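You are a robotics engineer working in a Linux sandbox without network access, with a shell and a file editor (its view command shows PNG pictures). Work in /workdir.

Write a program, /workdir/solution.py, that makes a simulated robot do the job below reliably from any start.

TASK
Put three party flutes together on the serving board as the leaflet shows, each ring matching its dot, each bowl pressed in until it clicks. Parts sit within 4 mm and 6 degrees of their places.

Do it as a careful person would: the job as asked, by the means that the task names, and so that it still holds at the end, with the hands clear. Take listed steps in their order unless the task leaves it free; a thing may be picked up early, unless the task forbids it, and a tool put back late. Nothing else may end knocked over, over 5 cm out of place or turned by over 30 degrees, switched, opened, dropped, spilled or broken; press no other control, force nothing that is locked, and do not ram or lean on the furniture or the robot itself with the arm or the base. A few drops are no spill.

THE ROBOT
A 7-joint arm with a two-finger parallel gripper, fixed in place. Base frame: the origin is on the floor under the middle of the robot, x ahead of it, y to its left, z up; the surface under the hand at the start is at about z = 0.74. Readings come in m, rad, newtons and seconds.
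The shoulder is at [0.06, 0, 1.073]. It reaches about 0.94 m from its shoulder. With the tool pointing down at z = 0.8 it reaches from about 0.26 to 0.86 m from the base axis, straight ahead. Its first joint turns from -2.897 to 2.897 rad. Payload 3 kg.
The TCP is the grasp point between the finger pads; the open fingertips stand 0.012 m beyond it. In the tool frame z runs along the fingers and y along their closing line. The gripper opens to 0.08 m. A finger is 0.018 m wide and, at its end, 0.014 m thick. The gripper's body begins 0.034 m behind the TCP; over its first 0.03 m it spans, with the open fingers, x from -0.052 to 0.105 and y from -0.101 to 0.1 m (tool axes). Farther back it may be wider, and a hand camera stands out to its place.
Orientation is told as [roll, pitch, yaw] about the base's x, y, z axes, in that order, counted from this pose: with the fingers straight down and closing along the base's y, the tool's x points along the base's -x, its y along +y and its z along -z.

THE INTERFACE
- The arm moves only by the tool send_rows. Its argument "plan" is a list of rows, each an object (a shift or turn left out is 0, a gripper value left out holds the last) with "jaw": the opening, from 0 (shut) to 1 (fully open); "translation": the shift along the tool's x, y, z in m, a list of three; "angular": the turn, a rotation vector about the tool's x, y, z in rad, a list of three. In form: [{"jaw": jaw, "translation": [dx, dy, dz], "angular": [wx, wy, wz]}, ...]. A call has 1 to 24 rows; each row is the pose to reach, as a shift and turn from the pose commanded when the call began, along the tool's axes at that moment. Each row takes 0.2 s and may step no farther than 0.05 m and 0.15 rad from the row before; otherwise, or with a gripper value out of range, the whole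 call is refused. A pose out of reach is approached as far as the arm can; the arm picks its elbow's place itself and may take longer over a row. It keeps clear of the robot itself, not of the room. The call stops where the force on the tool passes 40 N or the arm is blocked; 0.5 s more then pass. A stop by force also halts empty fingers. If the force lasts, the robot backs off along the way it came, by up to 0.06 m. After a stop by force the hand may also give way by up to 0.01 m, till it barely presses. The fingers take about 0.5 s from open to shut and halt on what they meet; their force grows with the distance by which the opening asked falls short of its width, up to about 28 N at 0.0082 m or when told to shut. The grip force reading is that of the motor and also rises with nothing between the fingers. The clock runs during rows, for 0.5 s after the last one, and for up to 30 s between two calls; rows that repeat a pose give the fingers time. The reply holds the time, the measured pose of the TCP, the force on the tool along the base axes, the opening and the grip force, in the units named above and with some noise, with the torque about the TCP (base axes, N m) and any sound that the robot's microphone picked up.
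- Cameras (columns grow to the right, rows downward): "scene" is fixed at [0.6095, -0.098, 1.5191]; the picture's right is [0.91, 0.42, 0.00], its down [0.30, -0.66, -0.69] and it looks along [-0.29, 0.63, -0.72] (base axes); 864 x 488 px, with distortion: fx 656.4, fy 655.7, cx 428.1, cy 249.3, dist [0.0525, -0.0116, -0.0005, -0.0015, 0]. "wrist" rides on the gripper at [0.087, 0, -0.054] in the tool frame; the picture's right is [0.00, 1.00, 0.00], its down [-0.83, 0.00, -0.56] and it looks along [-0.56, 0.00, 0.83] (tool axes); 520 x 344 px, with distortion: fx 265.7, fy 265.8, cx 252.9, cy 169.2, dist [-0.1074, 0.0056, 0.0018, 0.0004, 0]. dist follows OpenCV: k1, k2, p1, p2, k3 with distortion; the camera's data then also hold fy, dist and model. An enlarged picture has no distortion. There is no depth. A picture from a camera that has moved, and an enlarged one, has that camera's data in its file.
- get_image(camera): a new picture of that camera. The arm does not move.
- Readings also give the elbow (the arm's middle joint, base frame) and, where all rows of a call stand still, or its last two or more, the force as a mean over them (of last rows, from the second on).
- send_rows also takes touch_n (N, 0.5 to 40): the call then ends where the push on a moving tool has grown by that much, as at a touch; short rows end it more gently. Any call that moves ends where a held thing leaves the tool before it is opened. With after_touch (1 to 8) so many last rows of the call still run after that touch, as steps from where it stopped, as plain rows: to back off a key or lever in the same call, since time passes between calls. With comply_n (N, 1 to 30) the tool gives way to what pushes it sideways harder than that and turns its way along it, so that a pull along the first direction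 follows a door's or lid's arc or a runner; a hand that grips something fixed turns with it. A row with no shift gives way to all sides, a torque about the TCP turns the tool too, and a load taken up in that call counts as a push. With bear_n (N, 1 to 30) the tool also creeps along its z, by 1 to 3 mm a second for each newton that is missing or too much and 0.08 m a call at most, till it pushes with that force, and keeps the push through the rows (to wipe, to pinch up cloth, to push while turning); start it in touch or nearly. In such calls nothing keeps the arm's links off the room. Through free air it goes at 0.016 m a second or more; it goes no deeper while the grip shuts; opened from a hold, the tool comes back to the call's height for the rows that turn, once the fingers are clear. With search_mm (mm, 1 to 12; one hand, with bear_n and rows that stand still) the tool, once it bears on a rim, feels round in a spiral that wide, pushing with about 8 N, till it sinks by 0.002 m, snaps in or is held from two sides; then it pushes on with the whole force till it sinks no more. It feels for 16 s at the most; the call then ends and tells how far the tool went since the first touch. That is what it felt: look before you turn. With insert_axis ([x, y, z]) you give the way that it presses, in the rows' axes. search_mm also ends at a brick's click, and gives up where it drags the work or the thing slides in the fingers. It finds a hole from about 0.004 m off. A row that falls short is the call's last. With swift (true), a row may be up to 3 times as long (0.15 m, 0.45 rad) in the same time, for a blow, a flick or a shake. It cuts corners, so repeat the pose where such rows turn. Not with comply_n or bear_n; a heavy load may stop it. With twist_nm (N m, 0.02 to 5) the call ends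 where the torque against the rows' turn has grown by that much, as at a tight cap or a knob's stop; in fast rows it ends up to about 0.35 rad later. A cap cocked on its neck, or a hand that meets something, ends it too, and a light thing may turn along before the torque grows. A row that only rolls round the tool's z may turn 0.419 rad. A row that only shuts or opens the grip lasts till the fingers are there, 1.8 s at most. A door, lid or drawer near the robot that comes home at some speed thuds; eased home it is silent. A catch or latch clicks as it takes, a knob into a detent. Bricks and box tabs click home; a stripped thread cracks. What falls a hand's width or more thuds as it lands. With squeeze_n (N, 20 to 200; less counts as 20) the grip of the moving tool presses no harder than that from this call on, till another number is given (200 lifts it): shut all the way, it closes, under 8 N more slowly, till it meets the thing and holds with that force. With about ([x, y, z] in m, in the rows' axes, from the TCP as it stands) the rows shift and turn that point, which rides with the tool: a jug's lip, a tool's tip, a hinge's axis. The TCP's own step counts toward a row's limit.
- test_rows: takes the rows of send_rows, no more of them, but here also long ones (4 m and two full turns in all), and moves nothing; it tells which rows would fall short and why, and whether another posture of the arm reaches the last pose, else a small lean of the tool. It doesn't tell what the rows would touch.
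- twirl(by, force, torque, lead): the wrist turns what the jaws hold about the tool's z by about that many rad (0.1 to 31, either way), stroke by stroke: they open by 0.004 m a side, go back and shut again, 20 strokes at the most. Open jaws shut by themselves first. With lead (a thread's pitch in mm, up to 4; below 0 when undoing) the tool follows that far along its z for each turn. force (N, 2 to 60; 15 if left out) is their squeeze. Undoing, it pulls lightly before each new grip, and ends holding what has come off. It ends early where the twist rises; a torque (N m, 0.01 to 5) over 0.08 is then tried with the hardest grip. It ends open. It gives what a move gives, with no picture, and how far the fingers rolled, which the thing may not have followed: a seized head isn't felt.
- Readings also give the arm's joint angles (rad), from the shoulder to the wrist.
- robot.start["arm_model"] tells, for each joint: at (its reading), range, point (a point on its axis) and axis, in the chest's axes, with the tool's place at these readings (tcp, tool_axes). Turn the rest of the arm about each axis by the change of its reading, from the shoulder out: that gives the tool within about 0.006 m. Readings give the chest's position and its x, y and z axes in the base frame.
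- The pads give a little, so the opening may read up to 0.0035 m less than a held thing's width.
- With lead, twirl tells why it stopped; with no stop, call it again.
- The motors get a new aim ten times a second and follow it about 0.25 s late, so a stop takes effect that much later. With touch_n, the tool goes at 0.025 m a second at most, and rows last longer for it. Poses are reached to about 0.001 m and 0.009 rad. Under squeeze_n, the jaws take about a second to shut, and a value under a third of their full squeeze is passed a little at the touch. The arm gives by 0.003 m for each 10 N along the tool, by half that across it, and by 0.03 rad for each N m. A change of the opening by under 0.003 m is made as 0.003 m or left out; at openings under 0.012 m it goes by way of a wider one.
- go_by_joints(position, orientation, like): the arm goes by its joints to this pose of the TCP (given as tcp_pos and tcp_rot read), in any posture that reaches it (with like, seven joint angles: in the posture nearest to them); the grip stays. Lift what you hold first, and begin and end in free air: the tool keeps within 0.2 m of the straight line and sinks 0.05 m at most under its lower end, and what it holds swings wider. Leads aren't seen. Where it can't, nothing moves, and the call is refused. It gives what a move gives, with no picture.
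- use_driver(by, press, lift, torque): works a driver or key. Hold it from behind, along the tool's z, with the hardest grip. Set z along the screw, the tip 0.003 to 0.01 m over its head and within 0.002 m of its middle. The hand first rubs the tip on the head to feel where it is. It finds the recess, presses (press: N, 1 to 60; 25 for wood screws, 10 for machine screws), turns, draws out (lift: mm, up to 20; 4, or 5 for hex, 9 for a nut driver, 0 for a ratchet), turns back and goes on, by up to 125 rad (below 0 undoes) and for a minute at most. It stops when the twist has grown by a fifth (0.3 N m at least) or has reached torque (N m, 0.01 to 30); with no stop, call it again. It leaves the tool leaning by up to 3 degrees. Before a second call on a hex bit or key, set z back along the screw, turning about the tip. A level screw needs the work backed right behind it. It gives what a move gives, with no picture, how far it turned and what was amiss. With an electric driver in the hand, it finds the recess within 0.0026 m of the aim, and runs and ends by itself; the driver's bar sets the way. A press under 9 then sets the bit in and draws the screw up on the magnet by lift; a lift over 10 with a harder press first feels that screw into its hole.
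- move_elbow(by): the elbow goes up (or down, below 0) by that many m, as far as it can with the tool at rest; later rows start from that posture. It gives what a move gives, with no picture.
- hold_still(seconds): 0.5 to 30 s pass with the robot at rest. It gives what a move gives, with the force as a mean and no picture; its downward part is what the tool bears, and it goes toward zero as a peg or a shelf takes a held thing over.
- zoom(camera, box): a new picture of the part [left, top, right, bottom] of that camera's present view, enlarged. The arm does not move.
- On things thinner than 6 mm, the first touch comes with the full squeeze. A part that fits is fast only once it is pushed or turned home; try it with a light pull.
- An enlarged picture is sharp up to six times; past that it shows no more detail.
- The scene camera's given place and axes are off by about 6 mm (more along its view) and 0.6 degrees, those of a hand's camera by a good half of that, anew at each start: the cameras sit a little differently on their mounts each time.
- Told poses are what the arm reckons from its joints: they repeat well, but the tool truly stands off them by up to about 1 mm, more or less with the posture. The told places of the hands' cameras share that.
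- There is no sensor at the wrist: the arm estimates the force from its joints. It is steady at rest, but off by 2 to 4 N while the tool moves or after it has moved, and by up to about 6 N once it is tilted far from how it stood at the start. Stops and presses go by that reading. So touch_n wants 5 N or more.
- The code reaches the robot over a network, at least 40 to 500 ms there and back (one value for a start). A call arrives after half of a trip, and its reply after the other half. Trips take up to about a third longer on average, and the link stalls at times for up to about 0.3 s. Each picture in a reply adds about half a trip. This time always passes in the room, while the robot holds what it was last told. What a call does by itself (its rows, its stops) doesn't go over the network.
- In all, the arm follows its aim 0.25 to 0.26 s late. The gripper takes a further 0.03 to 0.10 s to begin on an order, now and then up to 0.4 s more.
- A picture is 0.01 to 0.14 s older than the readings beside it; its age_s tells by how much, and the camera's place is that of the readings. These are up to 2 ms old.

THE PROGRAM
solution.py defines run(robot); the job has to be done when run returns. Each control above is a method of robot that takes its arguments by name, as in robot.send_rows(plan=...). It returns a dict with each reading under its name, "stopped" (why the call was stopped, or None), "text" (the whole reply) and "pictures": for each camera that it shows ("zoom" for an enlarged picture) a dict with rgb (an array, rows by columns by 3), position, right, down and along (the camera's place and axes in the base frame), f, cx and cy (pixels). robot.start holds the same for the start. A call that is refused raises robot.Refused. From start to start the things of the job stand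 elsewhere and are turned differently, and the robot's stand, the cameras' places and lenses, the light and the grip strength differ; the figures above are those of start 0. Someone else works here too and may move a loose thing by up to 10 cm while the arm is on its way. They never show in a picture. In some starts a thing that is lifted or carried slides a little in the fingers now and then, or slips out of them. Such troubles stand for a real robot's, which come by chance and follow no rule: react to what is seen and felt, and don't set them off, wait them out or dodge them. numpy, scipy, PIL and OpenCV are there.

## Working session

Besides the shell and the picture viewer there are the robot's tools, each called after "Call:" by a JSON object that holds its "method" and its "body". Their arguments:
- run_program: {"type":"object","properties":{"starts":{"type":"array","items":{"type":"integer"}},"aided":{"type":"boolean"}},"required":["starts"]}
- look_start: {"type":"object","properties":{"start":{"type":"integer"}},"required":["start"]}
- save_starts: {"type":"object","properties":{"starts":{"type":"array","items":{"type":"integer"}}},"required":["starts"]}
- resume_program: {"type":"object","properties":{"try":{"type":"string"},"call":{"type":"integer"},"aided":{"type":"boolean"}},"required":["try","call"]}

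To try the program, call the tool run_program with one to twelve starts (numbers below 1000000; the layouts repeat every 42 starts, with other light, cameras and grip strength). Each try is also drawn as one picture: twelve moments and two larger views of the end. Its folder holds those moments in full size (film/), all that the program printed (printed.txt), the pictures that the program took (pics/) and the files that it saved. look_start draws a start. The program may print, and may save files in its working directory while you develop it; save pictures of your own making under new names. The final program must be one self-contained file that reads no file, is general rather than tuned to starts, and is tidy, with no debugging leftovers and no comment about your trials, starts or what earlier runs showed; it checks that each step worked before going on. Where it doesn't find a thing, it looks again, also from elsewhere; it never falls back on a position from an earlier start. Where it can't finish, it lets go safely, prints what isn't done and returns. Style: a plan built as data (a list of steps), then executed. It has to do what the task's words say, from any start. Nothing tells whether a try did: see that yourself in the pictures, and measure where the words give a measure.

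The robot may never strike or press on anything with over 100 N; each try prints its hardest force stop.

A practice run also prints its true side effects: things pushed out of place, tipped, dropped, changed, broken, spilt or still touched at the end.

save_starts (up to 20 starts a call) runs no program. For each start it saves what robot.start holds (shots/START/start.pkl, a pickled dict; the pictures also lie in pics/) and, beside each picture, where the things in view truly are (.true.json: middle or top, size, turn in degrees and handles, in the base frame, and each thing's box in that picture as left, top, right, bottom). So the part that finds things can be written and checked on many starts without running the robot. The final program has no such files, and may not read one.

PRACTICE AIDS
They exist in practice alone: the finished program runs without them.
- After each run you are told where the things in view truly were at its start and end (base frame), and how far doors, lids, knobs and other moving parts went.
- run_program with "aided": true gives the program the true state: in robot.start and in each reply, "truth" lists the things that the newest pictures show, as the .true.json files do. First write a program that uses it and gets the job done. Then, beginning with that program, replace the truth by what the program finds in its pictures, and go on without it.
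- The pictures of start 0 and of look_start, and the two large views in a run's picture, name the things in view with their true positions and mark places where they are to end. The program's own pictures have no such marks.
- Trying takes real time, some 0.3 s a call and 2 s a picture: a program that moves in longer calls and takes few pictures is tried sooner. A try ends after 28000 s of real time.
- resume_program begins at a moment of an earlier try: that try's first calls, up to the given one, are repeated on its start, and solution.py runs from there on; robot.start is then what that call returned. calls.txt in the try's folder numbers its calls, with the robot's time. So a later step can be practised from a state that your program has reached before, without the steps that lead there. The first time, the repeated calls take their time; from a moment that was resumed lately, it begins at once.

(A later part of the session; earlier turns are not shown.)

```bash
    def pick(self, parts, by_stem=False):
        """Take up the handiest of these parts; tell whether any could be got at."""
        hand, room = self.hand, self.room
        options = [Option(cost + 0.4 * (1 + pose.axes[2, 2]), [stand_off(pose, grip), pose], part, grip)
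                   for part in parts for cost, grip in grips(part, by_stem)
                   for pose in all_round(grip, part, 48 if sideways(grip) else 24)]
        opening = OPENINGS["foot" if by_stem else parts[0].kind]
        route = self.plan(options, opening)
        if route is None:
            return False
        part, grip = route.option.part, route.option.grip
        self.cross(route)
        if self.watch():
            raise Setback("something has been moved")
        hand.go(route.descent + route.descent[-1:], opening)
        view = hand.look()
        seen = fit([view], part, STANDING if part.axis[2] == 1 else LYING)
        room.remember(seen)
        if view.support(seen) < 0.5:
            room.forget(seen)
            if (view.presence(part) or 0) > 0.5:
                room.mistaken.append(part)
            raise Setback(f"the {part.kind} is not as it was seen")
        goal = holding(grip, seen, route.option.poses[-1].axes)
        if np.linalg.norm(seen.middle - part.middle) > 0.008:
            raise Setback(f"the {part.kind} is not where it was seen")
        hand.go(hand.aim.line_to(goal.shifted(0.004 * UP), 0.02))
        hand.settle(goal, within=0.0007)
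        hand.grip(0.0)
        room.forget(seen)
        if hand.opening < 0.006:
            raise Setback(f"the fingers missed the {part.kind}")
        hand.held = replace(seen.moved(hand.pose.inverse()), axis=grip.axis)
        hand.held.base[1] = 0
        return True

    def fetch(self, sort):
        room = self.room
        if not room.parts(sort):
            self.search([sort])
        parts = room.parts(sort)
        if not parts:
            raise Setback(f"no {sort[1]} {sort[0]} was found")
        if self.pick(parts):
            return
        bowls = [thing for thing in room.parts(("bowl", "pink")) if thing.standing]
        bowls.sort(key=lambda bowl: min(np.linalg.norm(bowl.base - part.base) for part in parts))
        if not any(self.pick([bowl], by_stem=True) for bowl in bowls):
            raise Setback(f"the {sort[0]} cannot be got at")
        self.put_aside()
        raise Setback(f"a bowl had to be moved to get at the {sort[0]}")

    def check_grip(self):
        """See how the part sits in the fingers now."""
        hand = self.hand
        view, load = hand.look(), hand.load
        best = fit([view], load, IN_HAND, hand.pose.axes)
        for slide, tilt in itertools.product((0.012, -0.012, 0), (0, 0.25, -0.25)):
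            if view.support(best) > 0.7:
                break
            spin = turn(tilt * hand.pose.axes[:, 1])
            guess = load.moved(Pose(hand.pose.place - spin @ hand.pose.place + slide * load.axis, spin))
            best = max(best, fit([view], guess, IN_HAND, hand.pose.axes), key=view.support)
        if view.support(best) < 0.4:
            return
        if sideways(hand.held):
            best = fit([view, hand.look(box=STEM_BOX)], best, IN_HAND, hand.pose.axes, (0.003, 0.0015))
        seen = best.moved(hand.pose.inverse())
        if angle_between(seen.axis, hand.held.axis) < 0.06:
            lead = seen.shape.length - 0.02 if sideways(seen) else 0
            seen = replace(seen, base=seen.at(lead) - lead * hand.held.axis, axis=hand.held.axis)
        hand.held = seen

    def carry(self, seat, hover):
        """Bring the held part to hover over its seat, lined up with it."""
        hand = self.hand

        def visit(pose):
            away = [pose.shifted(0.01 * UP - 0.06 * pose.axes[:, 2])] if sideways(hand.held) else []
            return [pose.shifted((hover + 0.015) * UP), pose] + away

        for _ in range(3):
            route = self.plan([Option(0.0, visit(pose)) for pose in all_round(hand.held, seat, 48)])
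            if route is None:
                return False
            self.cross(route)
            if self.watch(wrist=False):
                continue
            hand.go(route.descent + route.descent[-1:])
            self.check_grip()
            pose = holding(hand.held, seat, hand.pose.axes)
            if self.planner(hand.opening + 0.016).cost_of(hand.joints, visit(pose)) < np.inf:
                lowest = hand.held.base if seat.standing else hand.held.at(seat.shape.length)
                hand.settle(pose.shifted(hover * UP), lowest)
                return True
        return False

    def lower(self, seat, beyond):
        """Lower the held part onto its seat till it touches; return how far above the seat it ends."""
        hand = self.hand
        hand.shift((seat.base[2] - hand.load.base[2] - beyond) * UP, 0.003, touch_n=TOUCH)
        return hand.load.base[2] - seat.base[2]

    def let_go(self):
        """Open the fingers and draw back to where the wrist camera shows the part."""
        hand = self.hand
        level = sideways(hand.held)
        hand.release()
        hand.shift(-0.06 * hand.pose.axes[:, 2] + (0.01 if level else 0) * UP, 0.02)

    def put_aside(self):
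        """Stand the held part on a free spot of the table."""
        hand = self.hand
        for spot in self.room.free_spots(hand.pose.place):
            for lift in (0.0, 0.008):
                seat = replace(hand.held, base=spot + lift * UP, axis=UP)
                if self.carry(seat, 0.006):
                    self.lower(seat, 0.0 if lift else 0.002)
                    self.let_go()
                    self.room.remember(replace(seat, base=spot))
                    return
        raise Setback(f"there is no place to put the {hand.held.kind} down")

    # ---- assembling

    def insert(self, step):
        """Put the held part into its place, and try again where it lands on an edge."""
        hand, (kind, _) = self.hand, step
        seat = self.room.board.seat(*step)
        depth = {"foot": Board.RECESS_DEPTH, "ring": SHAPES["foot"].length - RING_REST, "bowl": PIN_LENGTH}[kind]
        for ahead, aside in ((0, 0), (0, 0), (1, 0), (-1, 0), (0, 1), (0, -1), (2, 0), (-2, 0)):
            across = hand.pose.axes[:, 1]
            target = replace(seat, base=seat.base + 0.0025 * (ahead * np.cross(across, UP) + aside * across))
            if not self.carry(target, depth + 0.004):
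                break
            hand.sounds.clear()
            if self.lower(seat, 0.0 if kind == "ring" else 0.001) < min(0.5 * depth, 0.006):
                return
            hand.shift(0.015 * UP)
        self.put_aside()
        self.board_known = False
        raise Setback(f"the {kind} did not go into its place")

    def press(self, travel):
        """Push down in small steps till a click is heard, the force is spent or the way is used up; then ease off."""
        hand = self.hand
        floor, strongest = hand.pose.place[2] - travel, hand.force[2]
        for _ in range(14):
            if hand.sounds or hand.force[2] > HARDEST_PRESS or hand.pose.place[2] < floor:
                break
            hand.shift(-0.0015 * UP)
        clicked = any(word in sound for sound in hand.sounds for word in ("snap", "click"))
        hand.shift(max(hand.pose.place[2] - hand.aim.place[2], 0) * UP)
        return clicked

    def fit_part(self, kind, colour):
        """Put a foot, a ring or a bowl in its place at the dot of this colour."""
        hand, room, step = self.hand, self.room, (kind, colour)
        seat = room.board.seat(*step)
        if hand.held and (hand.held.sort != seat.sort or kind == "bowl" and not sideways(hand.held)):
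            self.put_aside()
        if not hand.held:
            self.fetch(seat.sort)
        self.insert(step)
        if kind == "bowl" and self.press(hand.load.base[2] - seat.base[2] + 0.002):
            self.clicked.add(step)
        room.seated.add(step)
        self.let_go()
        view = hand.look()
        seen = fit([view], seat, ANYHOW)
        print(step, seen.base - seat.base, seen.axis, view.support(seen))
        if view.support(seen) < 0.4 or np.linalg.norm(seen.middle - seat.middle) > 0.006:
            room.seated.discard(step)
            self.clicked.discard(step)
            raise Setback(f"the {kind} does not sit in its place")

    def press_home(self, colour):
        """Press a bowl that has not clicked yet by its rim, from above."""
        hand, room, step = self.hand, self.room, ("bowl", colour)
        rim = room.board.seat(*step).base
        opening = 2 * SHAPES["bowl"].radius - 0.017
        route = self.plan([Option(0.0, [Pose(rim + 0.024 * UP, turn(yaw * UP) @ FINGERS_DOWN)])
                           for yaw in full_circle(24)], opening)
        if route is None:
            raise Setback("the bowl's rim cannot be got at")
        self.cross(route)
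        hand.go(route.descent, opening)
        hand.settle(route.option.poses[0])
        hand.sounds.clear()
        hand.shift(-0.016 * UP, 0.002, touch_n=TOUCH)
        if self.press(0.008):
            self.clicked.add(step)
        hand.shift(0.04 * UP)
        if step not in self.clicked:
            self.board_known = False
            raise Setback("the bowl did not click")

    def stand_clear(self):
        """Put down what is still held and lift the hand clear of everything."""
        hand = self.hand
        if hand.held:
            try:
                self.put_aside()
            except Setback:
                if hand.held:
                    hand.shift((self.room.table - hand.pose.place[2]) * UP, 0.005, touch_n=TOUCH)
                    hand.release()
        rise = self.planner(hand.opening).climb(hand.joints, LEVELS[-2])
        hand.send([hand.arm.tool(joints) for joints in rise[1:]])


@dataclass(frozen=True)
class Step:
    """A line of the plan: what to do, how to tell that it is done, and the flute that it belongs to."""
    name: str
    do: Callable
    done: Callable
    flute: str = None


def build_plan(job):
    room = job.room
    order = sorted(room.board.colours, key=lambda colour: -np.linalg.norm(room.board.spot(colour, 0)[:2]))
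    order = room.board.colours if order.index(room.board.colours[0]) < order.index(room.board.colours[2]) else room.board.colours[::-1]
    plan = []
    for kind, colour in itertools.product(("foot", "ring", "bowl"), order):
        step = (kind, colour)
        plan.append(Step(f"put the {kind} at the {colour} dot", partial(job.fit_part, *step),
                         lambda step=step: step in room.seated, colour))
        if kind == "bowl":
            plan.append(Step(f"press the bowl at the {colour} dot till it clicks", partial(job.press_home, colour),
                             lambda step=step: step in job.clicked, colour))
    return plan


def execute(job, plan):
    """Always work on the first step that is not done; return those that are left."""
    setbacks = Counter()
    while True:
        left = [step for step in plan if not step.done()]
        hopeless = {step.flute for step in left if setbacks[step] >= TRIES}
        step = next((step for step in left if step.flute not in hopeless), None)
        if step is None or None in hopeless:
            return left
        try:
            step.do()
        except (Setback, job.hand.robot.Refused) as reason:
            setbacks[step] += 1
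            print(f"{step.name}: {reason}")


def run(robot):
    job = Job(robot)
    left = execute(job, [Step("find the board and the parts", job.survey, lambda: job.board_known)])
    if not left:
        plan = [Step("look the board over", job.inspect_board, lambda: job.board_known)] + build_plan(job)
        left = execute(job, plan)
    job.stand_clear()
    print("Not done: " + "; ".join(step.name for step in left) if left else "The three flutes are put together.")
E
python3 - <<'E'
import sys; sys.path.insert(0,'/workdir/tmp')
from sub import *
sub('a_','''import itertools
import warnings
from dataclasses import dataclass, replace
from functools import cached_property, lru_cache
''','''import heapq
import itertools
import warnings
from collections import Counter
from dataclasses import dataclass, replace
from functools import cached_property, lru_cache, partial
from typing import Callable
''')
E
cat > tmp/t3.py <<'E'
exec(open('dev/dbg.py').read())
ims=[]
for s in (2,7,12,30,6,9):
    L=pickle.load(open(f'runs/011_start{s}/log.pkl','rb'))
    class R: start=L[0]['state']
    h=Hand(R); room=None; t=time.time()
    for P in L:
        h.take(P['state']); v=h.view_of(P,P['cam'])
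        if room is None: room=Room(v); sc=v; continue
        room.board=room.board or find_board(v,0.758); room.observe(v); room.chart(v)
    room.chart(sc); room.measure_room()
    print(s,'%.1fs'%(time.time()-t),room.missing(None),[(x.kind,*x.base[:2].round(3).tolist()) for x in room.loose])
    im=np.zeros((*room.bare.shape,3),np.uint8); im[room.to_clutter>0]=(90,60,60); im[room.bare]=150
    for x in room.loose: cv2.circle(im,tuple(((x.base[:2]+1.3)/CELL).round().astype(int).tolist()),2,{'foot':(0,200,255),'ring':(255,0,0),'bowl':(0,0,255)}[x.kind],-1)
    paint(im,hull((room.board.corners()[:,:2]+1.3)/CELL),(255,255,255))
    ims.append(cv2.resize(im[::-1][:220,70:],None,fx=2,fy=2,interpolation=cv2.INTER_NEAREST))
mont(ims,3,'tmp/m1.png')
E
python3 tmp/t3.py
```

```text
2 1.2s [('bowl', 'pink'), ('ring', 'teal')] [('foot', 0.188, 0.505), ('foot', 0.267, 0.624), ('foot', 0.394, 0.62), ('ring', 0.39, 0.729), ('bowl', 0.52, 0.235), ('bowl', 0.641, 0.486), ('ring', 0.498, 0.539)]
7 1.3s [('ring', 'red')] [('bowl', 0.559, 0.312), ('foot', 0.138, 0.597), ('foot', 0.247, 0.703), ('foot', 0.417, 0.672), ('bowl', 0.615, 0.513), ('bowl', 0.723, 0.337), ('ring', 0.666, 0.48), ('ring', 0.342, 0.758)]
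12 1.2s [('foot', 'gold'), ('bowl', 'pink')] [('foot', 0.274, 0.616), ('foot', 0.095, 0.715), ('ring', 0.218, 0.817), ('bowl', 0.443, 0.305), ('bowl', 0.493, 0.517), ('ring', 0.508, 0.436), ('ring', 0.229, 0.508)]
30 1.7s [] [('foot', 0.532, 0.352), ('foot', 0.687, 0.349), ('bowl', 0.733, -0.068), ('foot', 0.701, 0.229), ('bowl', 0.648, -0.056), ('bowl', 0.569, -0.289), ('ring', 0.653, 0.002), ('ring', 0.543, -0.209), ('ring', 0.715, -0.123)]
6 1.6s [('bowl', 'pink')] [('foot', 0.168, 0.665), ('foot', 0.411, 0.627), ('foot', 0.537, 0.516), ('bowl', 0.642, 0.174), ('bowl', 0.55, 0.23), ('ring', 0.351, 0.682), ('ring', 0.224, 0.477), ('ring', 0.358, 0.552)]
9 1.0s [] [('foot', 0.304, 0.753), ('foot', 0.08, 0.617), ('foot', 0.231, 0.836), ('ring', 0.059, 0.711), ('ring', 0.644, 0.507), ('bowl', 0.399, 0.386), ('bowl', 0.528, 0.422), ('bowl', 0.488, 0.357), ('ring', 0.522, 0.528)]
```

View /workdir/tmp/m1.png

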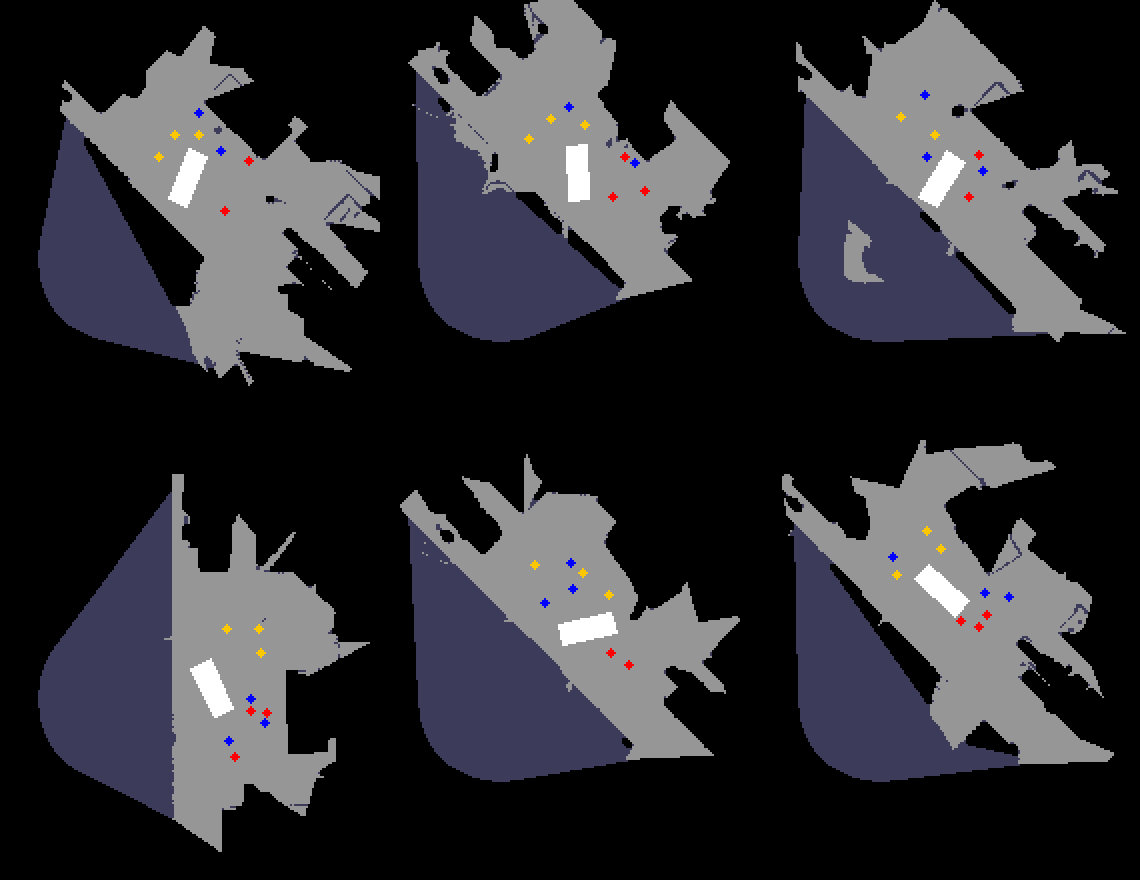

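```bash
cd /workdir && wc -l src/*.py && cat src/a_head.py src/b_view.py
```

```text
  241 src/a_head.py
  242 src/b_view.py
  155 src/c_arm.py
  169 src/d_room.py
  136 src/e_plan.py
  101 src/f_hand.py
  528 src/g_job.py
 1572 total
"""Put three party flutes together on the serving board.

The leaflet's order is kept: the feet go into the board's recesses, each ring goes
over the foot beside the dot of its colour, and the bowls, which stand upside down,
are taken from the side, turned over and pressed in until they click.

Lengths are in metres, angles in radians and forces in newtons.
"""
import heapq
import itertools
import warnings
from collections import Counter
from dataclasses import dataclass, replace
from functools import cached_property, lru_cache, partial
from typing import Callable

import cv2
import numpy as np
from scipy import ndimage
from scipy.optimize import least_squares
from scipy.spatial.transform import Rotation

UP = np.array([0.0, 0.0, 1.0])
FINGERS_DOWN = np.diag([-1.0, 1.0, -1.0])
COLOURS = ("red", "teal", "purple")


class Setback(Exception):
    """A step did not go as planned and has to be taken up again."""


# ---------------------------------------------------------------- geometry

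def unit(vector):
    return np.asarray(vector, float) / np.linalg.norm(vector)


def heading(angle):
    return np.array([np.cos(angle), np.sin(angle), 0.0])


def bearing(vector):
    return np.arctan2(vector[1], vector[0])


def full_circle(count):
    return np.linspace(-np.pi, np.pi, count, endpoint=False)


def turn(vector):
    return cv2.Rodrigues(np.asarray(vector, float))[0]


def turn_vector(matrix):
    return Rotation.from_matrix(matrix).as_rotvec()


def angle_between(a, b):
    return np.arctan2(np.linalg.norm(np.cross(a, b)), a @ b)


def square_to(axis):
    return unit(np.cross(axis, np.eye(3)[np.abs(axis).argmin()]))


def least_turn(a, b):
    """The smallest rotation that takes direction a to direction b."""
    about = np.cross(a, b)
    about = unit(about) if np.linalg.norm(about) > 1e-9 else square_to(a)
    return turn(about * angle_between(a, b))


def to_segment(points, a, b):
    share = np.clip((points - a) @ (b - a) / ((b - a) @ (b - a)), 0, 1)
    return np.linalg.norm(points - a - np.outer(share, b - a), axis=1)


def hull(points):
    return points[cv2.convexHull(points.astype(np.float32), returnPoints=False)[:, 0]]


def edge_normals(polygon):
    edges = np.roll(polygon, -1, axis=0) - polygon
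    return edges[:, ::-1] * [1, -1] / np.linalg.norm(edges, axis=1, keepdims=True)


def outside(polygons, points):
    """Signed distance of plane points from a union of convex polygons."""
    distances = []
    for polygon in polygons:
        normals = edge_normals(polygon)
        distances.append((points @ normals.T - (normals * polygon).sum(1)).max(1))
    return np.min(distances, axis=0)


def disc(radius):
    return cv2.getStructuringElement(cv2.MORPH_ELLIPSE, (2 * radius + 1,) * 2)


def paint(mask, polygon, value=1, grow=0):
    corners = np.round(np.clip(polygon, -2e4, 2e4)).astype(np.int32)
    cv2.fillConvexPoly(mask, corners, value)
    if grow:
        cv2.polylines(mask, [corners], True, value, int(2 * grow))


@dataclass(eq=False)
class Pose:
    """A frame: its origin, and its axes as columns."""
    place: np.ndarray
    axes: np.ndarray

    def out(self, points):
        return np.asarray(points) @ self.axes.T + self.place

    def into(self, points):
        return (np.asarray(points) - self.place) @ self.axes

    def inverse(self):
        return Pose(-self.place @ self.axes, self.axes.T)

    def shifted(self, by):
        return Pose(self.place + by, self.axes)

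    def line_to(self, goal, stride=0.04, swing=0.12):
        """Evenly spaced poses that lead from here to the goal."""
        shift, spin = goal.place - self.place, turn_vector(goal.axes @ self.axes.T)
        count = int(max(np.linalg.norm(shift) / stride, np.linalg.norm(spin) / swing)) + 1
        return [Pose(self.place + shift * share, turn(spin * share) @ self.axes)
                for share in np.arange(1, count + 1) / count]


# ---------------------------------------------------------------- the things of the job

class Shape:
    """A turned shape made of convex pieces, each a list of (height, radius) in mm."""

    def __init__(self, waist, *pieces):
        self.waist = waist / 1000          # height of the thickest place
        self.pieces = [np.array(piece) / 1000 for piece in pieces]
        self.length, self.radius = np.vstack(self.pieces).max(0)
        self.sections = [hull(np.vstack([piece, piece * [1, -1]])) for piece in self.pieces]


SHAPES = {
    "dot": Shape(0, [(0, 11), (0.1, 11)]),
    "foot": Shape(3, [(0, 28.5), (2.3, 28.5), (8.5, 7.9)], [(6, 7.9), (31.3, 7.9), (32, 7.2)]),
    "ring": Shape(5.5, [(0, 14.3), (1.2, 15.5), (9.8, 15.5), (11, 14.3)]),
    "bowl": Shape(45, [(0, 23), (12, 23.7), (30, 24), (50, 24), (60, 23.5), (70, 22), (80, 19.6),
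                       (90, 16), (100, 10.5), (107, 6)],
                  [(104, 5.3), (131, 5.3)],
                  [(130, 5.3), (136, 6.7), (140, 6.7)],
                  [(138, 3.75), (150.5, 3.75), (152, 2.3)]),
}
PARTS = {("foot", "gold"): 3, ("bowl", "pink"): 3, **{("ring", colour): 1 for colour in COLOURS}}
PIN_LENGTH = 0.012
RING_REST = 0.008                          # height of a ring's underside on its foot


@dataclass(eq=False)
class Thing:
    """A turned thing. A bowl's axis runs from its rim to its pin."""
    kind: str
    colour: str
    base: np.ndarray
    axis: np.ndarray

    @property
    def shape(self):
        return SHAPES[self.kind]

    @property
    def middle(self):
        return self.at(self.shape.waist)

    @property
    def sort(self):
        return self.kind, self.colour

    @property
    def standing(self):
        return self.axis[2] > 0.995

    def at(self, height):
        return self.base + height * self.axis

    def moved(self, by):
        return replace(self, base=by.out(self.base), axis=by.axes @ self.axis)

    def surface(self, count, girth=1.0):
        """Points round each convex piece."""
        across, angles = square_to(self.axis), full_circle(count)
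        circle = np.outer(np.cos(angles), across) + np.outer(np.sin(angles), np.cross(self.axis, across))
        return [np.vstack([self.at(height) + girth * radius * circle for height, radius in piece])
                for piece in self.shape.pieces]

    def distance(self, points):
        offsets = points - self.base
        heights = offsets @ self.axis
        radii = np.sqrt(np.maximum((offsets ** 2).sum(1) - heights ** 2, 0))
        return outside(self.shape.sections, np.column_stack([heights, radii]))


@dataclass(eq=False)
class Board:
    """The serving board. Its frame lies in the middle of its top, x along its length."""
    frame: Pose
    colours: tuple

    SIZE = np.array([0.270, 0.104, 0.018])
    PITCH, DOT_Y, RECESS_Y, RECESS_RADIUS, RECESS_DEPTH = 0.088, -0.037, 0.0105, 0.0293, 0.006

    def spot(self, colour, y, z=0.0):
        return self.frame.out([(self.colours.index(colour) - 1) * self.PITCH, y, z])

    @cached_property
    def dots(self):
        return [Thing("dot", colour, self.spot(colour, self.DOT_Y), UP) for colour in self.colours]

    def seat(self, kind, colour):
        """The part as it is to end at the dot of this colour."""
        floor = self.spot(colour, self.RECESS_Y, -self.RECESS_DEPTH)
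        if kind == "foot":
            return Thing(kind, "gold", floor, UP)
        if kind == "ring":
            return Thing(kind, colour, floor + RING_REST * UP, UP)
        rim = SHAPES["foot"].length + SHAPES["bowl"].length - PIN_LENGTH
        return Thing(kind, "pink", floor + rim * UP, -UP)

    def nudged(self, shift, angle):
        return replace(self, frame=Pose(self.frame.place + shift, turn(angle * UP) @ self.frame.axes))

    def corners(self):
        signs = np.array(list(itertools.product((-0.5, 0.5), (-0.5, 0.5), (-1, 0))))
        return self.frame.out(signs * self.SIZE)

    def distance(self, points):
        beyond = np.abs(self.frame.into(points) + UP * self.SIZE / 2) - self.SIZE / 2
        return np.linalg.norm(np.maximum(beyond, 0), axis=-1) + np.minimum(beyond.max(-1), 0)


# ---------------------------------------------------------------- seeing

# Hue, its tolerance (degrees), and the least and the greatest saturation.
TINTS = {"gold": (42, 11, 0.30, 1.1), "red": (1, 14, 0.42, 1.1), "teal": (183, 16, 0.28, 1.1),
         "purple": (269, 16, 0.25, 1.1), "pink": (2, 19, 0.11, 0.58)}
TINTED_GIRTH = 0.95                        # a bowl's clear wall mirrors at its very edge

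# How far a fit may shift a thing along x, y and z and turn it about them.
STANDING = (0.03, 0.03, 0, 0, 0, 0)
LYING = (0.03, 0.03, 0.001, 0.02, 0.02, 0.5)
ANYHOW = (0.02, 0.02, 0.02, 0.4, 0.4, 0.4)
IN_HAND = (0.006, 0.002, 0.006, 0.01, 0.08, 0.01)


class View:
    """A picture without lens distortion or colour cast, and the camera that took it."""

    def __init__(self, picture, mount):
        rgb = np.asarray(picture["rgb"], np.float32) / 255
        self.told = Pose(np.array(picture["position"]),
                         np.column_stack([picture[key] for key in ("right", "down", "along")]))
        self.remount(mount)
        self.focal, self.centre = picture["f"], np.array([picture["cx"], picture["cy"]])
        self.hidden = np.zeros(rgb.shape[:2], np.uint8)
        pixels = rgb[::3, ::3].reshape(-1, 3)
        pixels = pixels[(pixels.max(1) < 0.95) & (pixels.min(1) > np.maximum(0.12, 0.7 * pixels.max(1)))]
        if len(pixels) > 500:
            rgb = rgb / np.median(pixels / pixels.mean(1, keepdims=True), axis=0)
        if picture.get("dist") is not None:
            rgb = self.straighten(rgb, picture)
        self.rgb = cv2.GaussianBlur(rgb, (0, 0), 0.7)
        self.hue, self.saturation, self.value = cv2.split(cv2.cvtColor(self.rgb, cv2.COLOR_RGB2HSV))
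        self.masks = {}

    def straighten(self, rgb, picture, border=32):
        (cx, cy), (rows, columns) = self.centre, rgb.shape[:2]
        lens = np.array([[self.focal, 0, cx], [0, picture.get("fy", self.focal), cy], [0, 0, 1]])
        ideal = np.array([[self.focal, 0, cx + border], [0, self.focal, cy + border], [0, 0, 1]])
        x, y = cv2.initUndistortRectifyMap(lens, np.array(picture["dist"], float), None, ideal,
                                           (columns + 2 * border, rows + 2 * border), cv2.CV_32FC1)
        self.centre = self.centre + border
        self.hidden = ((x < 1) | (x > columns - 2) | (y < 1) | (y > rows - 2)).astype(np.uint8)
        return cv2.remap(rgb, x, y, cv2.INTER_LINEAR, borderMode=cv2.BORDER_REPLICATE)

    def remount(self, mount):
        """Correct the camera's told pose by a shift and a turn in its own axes."""
        self.camera = Pose(self.told.out(mount[:3]), self.told.axes @ turn(mount[3:]))

    def depth(self, points):
        return self.camera.into(points)[..., 2]

    def scale(self, point):
        """Pixels per metre at a point."""
        return self.focal / max(self.depth(point), 0.02)

    def project(self, points):
        local = self.camera.into(points)
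        return self.centre + self.focal * local[..., :2] / np.maximum(local[..., 2:], 0.005)

    def rays(self, pixels):
        return (np.asarray(pixels) - self.centre) / self.focal @ self.camera.axes[:, :2].T + self.camera.axes[:, 2]

    def on_level(self, pixels, height):
        """Where the rays through pixels meet a level plane."""
        rays = self.rays(pixels)
        return self.camera.place + rays * (height - self.camera.place[2]) / np.minimum(rays[..., 2:], -1e-3)

    def sample(self, image, pixels, beyond=0):
        return ndimage.map_coordinates(image, [pixels[..., 1], pixels[..., 0]], np.float32, 1, cval=beyond)

    def shows(self, pixels):
        return self.sample(self.hidden, pixels, beyond=1) < 0.5

    def hide(self, boxes, balls):
        """Mark the pixels that the robot covers."""
        for corners in boxes:
            if self.depth(corners).min() > 0.02:
                paint(self.hidden, hull(self.project(corners)), grow=3)
        for *centre, radius in balls:
            if self.depth(centre) > 3 * radius:
                pixel = np.round(self.project(centre)).astype(int).tolist()
                cv2.circle(self.hidden, pixel, int((radius + 0.015) * self.scale(centre)), 1, -1)

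    def mask(self, colour):
        if colour not in self.masks:
            hue, tolerance, least, most = TINTS[colour]
            self.masks[colour] = ((np.abs((self.hue - hue + 180) % 360 - 180) < tolerance) & (self.value > 0.08)
                                  & (self.saturation > least) & (self.saturation < most)).astype(np.uint8)
        return self.masks[colour]

    def plain(self, grey):
        """Pixels that look like bare table of the given brightness."""
        shade = np.log(cv2.GaussianBlur(self.value, (0, 0), 1.0) / grey + 1e-3)
        even = cv2.morphologyEx(shade, cv2.MORPH_GRADIENT, disc(1)) < 0.14
        return ((self.saturation < 0.11) & (shade > -0.75) & (shade < 0.36) & even).astype(np.uint8)

    def outlines(self, thing):
        girth = TINTED_GIRTH if thing.kind == "bowl" else 1.0
        return [hull(self.project(points)) for points in thing.surface(48, girth)]

    def cover(self, things, grow=0.0):
        mask = np.zeros_like(self.hidden)
        for thing in things:
            if self.depth(thing.middle) > 0.03:
                for polygon in self.outlines(thing):
                    paint(mask, polygon, grow=np.ceil(grow * self.scale(thing.middle)))
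        return mask

    def presence(self, thing):
        """The share of a thing's picture that is not blank, or None where too little of it shows."""
        if self.shows(self.project(np.vstack(thing.surface(8)))).mean() < 0.7:
            return None
        covered = self.cover([thing]) > self.hidden
        if covered.sum() < 20:
            return None
        return np.mean((self.saturation[covered] > 0.1) | (self.value[covered] < 0.2))

    def rim(self, thing, count=140):
        """Pixels along a thing's expected outline, with their outward normals."""
        polygons = self.outlines(thing)
        spacing = sum(cv2.arcLength(polygon.astype(np.float32), True) for polygon in polygons) / count
        pixels, normals = [], []
        for polygon in polygons:
            closed = np.vstack([polygon, polygon[:1]])
            run_up = np.r_[0, np.cumsum(np.linalg.norm(np.diff(closed, axis=0), axis=1))]
            marks = np.arange(0, run_up[-1] - 1e-6, spacing)
            pixels.append(np.column_stack([np.interp(marks, run_up, column) for column in closed.T]))
            normals.append(edge_normals(polygon)[np.searchsorted(run_up, marks, "right") - 1])
        pixels, normals = np.vstack(pixels), np.vstack(normals)
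        outer = outside(polygons, pixels) > -0.2
        return pixels[outer], normals[outer]

    def edges(self, thing, reach):
        """Where the thing's colour ends near its expected outline, and how much of that outline shows."""
        pixels, normals = self.rim(thing)
        shown = self.shows(pixels)
        pixels, normals = pixels[shown], normals[shown]
        if len(pixels) < 8:
            return np.zeros((0, 2)), len(shown)
        span = max(reach * self.scale(thing.middle), 3.0)
        steps = np.arange(-span - 2, span + 2.1, 0.5)
        lines = pixels[:, None] + steps[:, None] * normals[:, None]
        tinted = self.sample(self.mask(thing.colour), lines)
        colours = np.stack([self.sample(channel, lines) for channel in cv2.split(self.rgb)], axis=-1)
        contrast = np.linalg.norm(ndimage.gaussian_filter1d(colours, 1.0, axis=1, order=1), axis=-1)
        ending = -ndimage.gaussian_filter1d(tinted, 4.0, axis=1, order=1, mode="nearest")
        fitting = (ending > 0.045) & self.shows(lines) & (np.abs(steps) <= span)
        merit = fitting * np.sqrt(contrast) * (np.abs(ending) / (1 + (steps / span) ** 2)) ** 0.3
        rows = np.flatnonzero(fitting.any(1))
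        best = merit[rows].argmax(1)
        before, peak, after = (contrast[rows, best + k] for k in (-1, 0, 1))
        fine = np.clip(0.5 * (after - before) / np.maximum(2 * peak - before - after, 1e-6), -1.5, 1.5)
        return pixels[rows] + (steps[best] + 0.5 * fine)[:, None] * normals[rows], max(shown.sum(), 0.3 * len(shown))

    def misfit(self, thing, edges):
        """Distances of edge pixels from the thing's outline, in units of what a good fit leaves."""
        leeway = 0.0007 if thing.kind == "bowl" else 0.0003
        return outside(self.outlines(thing), edges) / max(0.5, leeway * self.scale(thing.middle))

    def support(self, thing):
        """The share of the thing's expected outline that the picture bears out."""
        edges, expected = self.edges(thing, 0.003)
        return np.sum(np.abs(self.misfit(thing, edges)) < 3) / expected

    def blobs(self, mask, least):
        """The middles and half widths of the thick places in a mask, thickest first."""
        thickness = cv2.distanceTransform(mask, cv2.DIST_L2, 5)
        for _ in range(25):
            _, half_width, _, pixel = cv2.minMaxLoc(thickness)
            if half_width < least:
                return
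            yield np.array(pixel, float), half_width
            cv2.circle(thickness, pixel, int(1.8 * half_width) + 1, 0, -1)


def soften(misfit):
    """Residuals that give stray edge pixels little say."""
    return np.sign(misfit) * np.sqrt(np.log1p(misfit ** 2))


def adjust(views, build, count, reaches):
    """The values, each of spread 1, for which the things build(values) lie on their pictured outlines."""
    values = np.zeros(count)
    for reach in reaches:
        found = [(view, index, view.edges(thing, reach)[0])
                 for index, thing in enumerate(build(values)) for view in views]

        def residuals(trial):
            things, slack = build(trial), reach / reaches[-1]
            return np.concatenate([trial / slack] + [soften(view.misfit(things[index], edges) / slack)
                                                     for view, index, edges in found if len(edges)])

        def slopes(trial):
            here = residuals(trial)
            return np.column_stack([(residuals(trial + step) - here) / 1e-3 for step in 1e-3 * np.eye(count)])

        values = least_squares(residuals, values, slopes, method="lm", max_nfev=10, ftol=1e-3).x
    return values


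def fit(views, thing, freedom, axes=np.eye(3), reaches=(0.012, 0.005, 0.002)):
    """The thing, moved within the given freedom (along the given axes) onto its pictured outline."""
    freedom = np.array(freedom, float)
    free = np.flatnonzero(freedom)

    def build(values):
        change = np.zeros(6)
        change[free] = values * freedom[free]
        spin = turn(axes @ change[3:])
        return [thing.moved(Pose(thing.middle + axes @ change[:3] - spin @ thing.middle, spin))]

    return build(adjust(views, build, len(free), reaches))[0]


def fit_board(views, board, shift=0.01, angle=0.1):
    def build(values):
        return board.nudged(np.r_[shift * values[:2], 0], angle * values[2])

    return build(adjust(views, lambda values: build(values).dots, 3, (0.008, 0.002)))


def find_board(view, top):
    """The board in a view: three evenly spaced dots in a row with dark recesses beside them."""
    spots = []
    for colour in COLOURS:
        seen = [(view.on_level(pixel, top), size) for pixel, size in view.blobs(view.mask(colour), 1.5)]
        spots.append([spot for spot, size in seen if 0.3 < size / view.scale(spot) / SHAPES["dot"].radius < 1.5])
    for trio in itertools.product(*spots):
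        for order in itertools.permutations(range(3)):
            first, middle, last = (trio[index] for index in order)
            if (abs(np.linalg.norm(last - first) - 2 * Board.PITCH) > 0.014
                    or np.linalg.norm((first + last) / 2 - middle) > 0.008):
                continue
            axes = turn(bearing(last - first) * UP)
            board = Board(Pose(middle - Board.DOT_Y * axes[:, 1], axes), tuple(COLOURS[index] for index in order))
            row = board.frame.out([[k * Board.PITCH / 2, Board.RECESS_Y, 0] for k in range(-2, 3)])
            whiteness = view.sample(view.rgb.min(2), view.project(row))
            if whiteness[1::2].mean() > 1.3 * whiteness[::2].mean():
                return fit_board([view], board)
    return None
```

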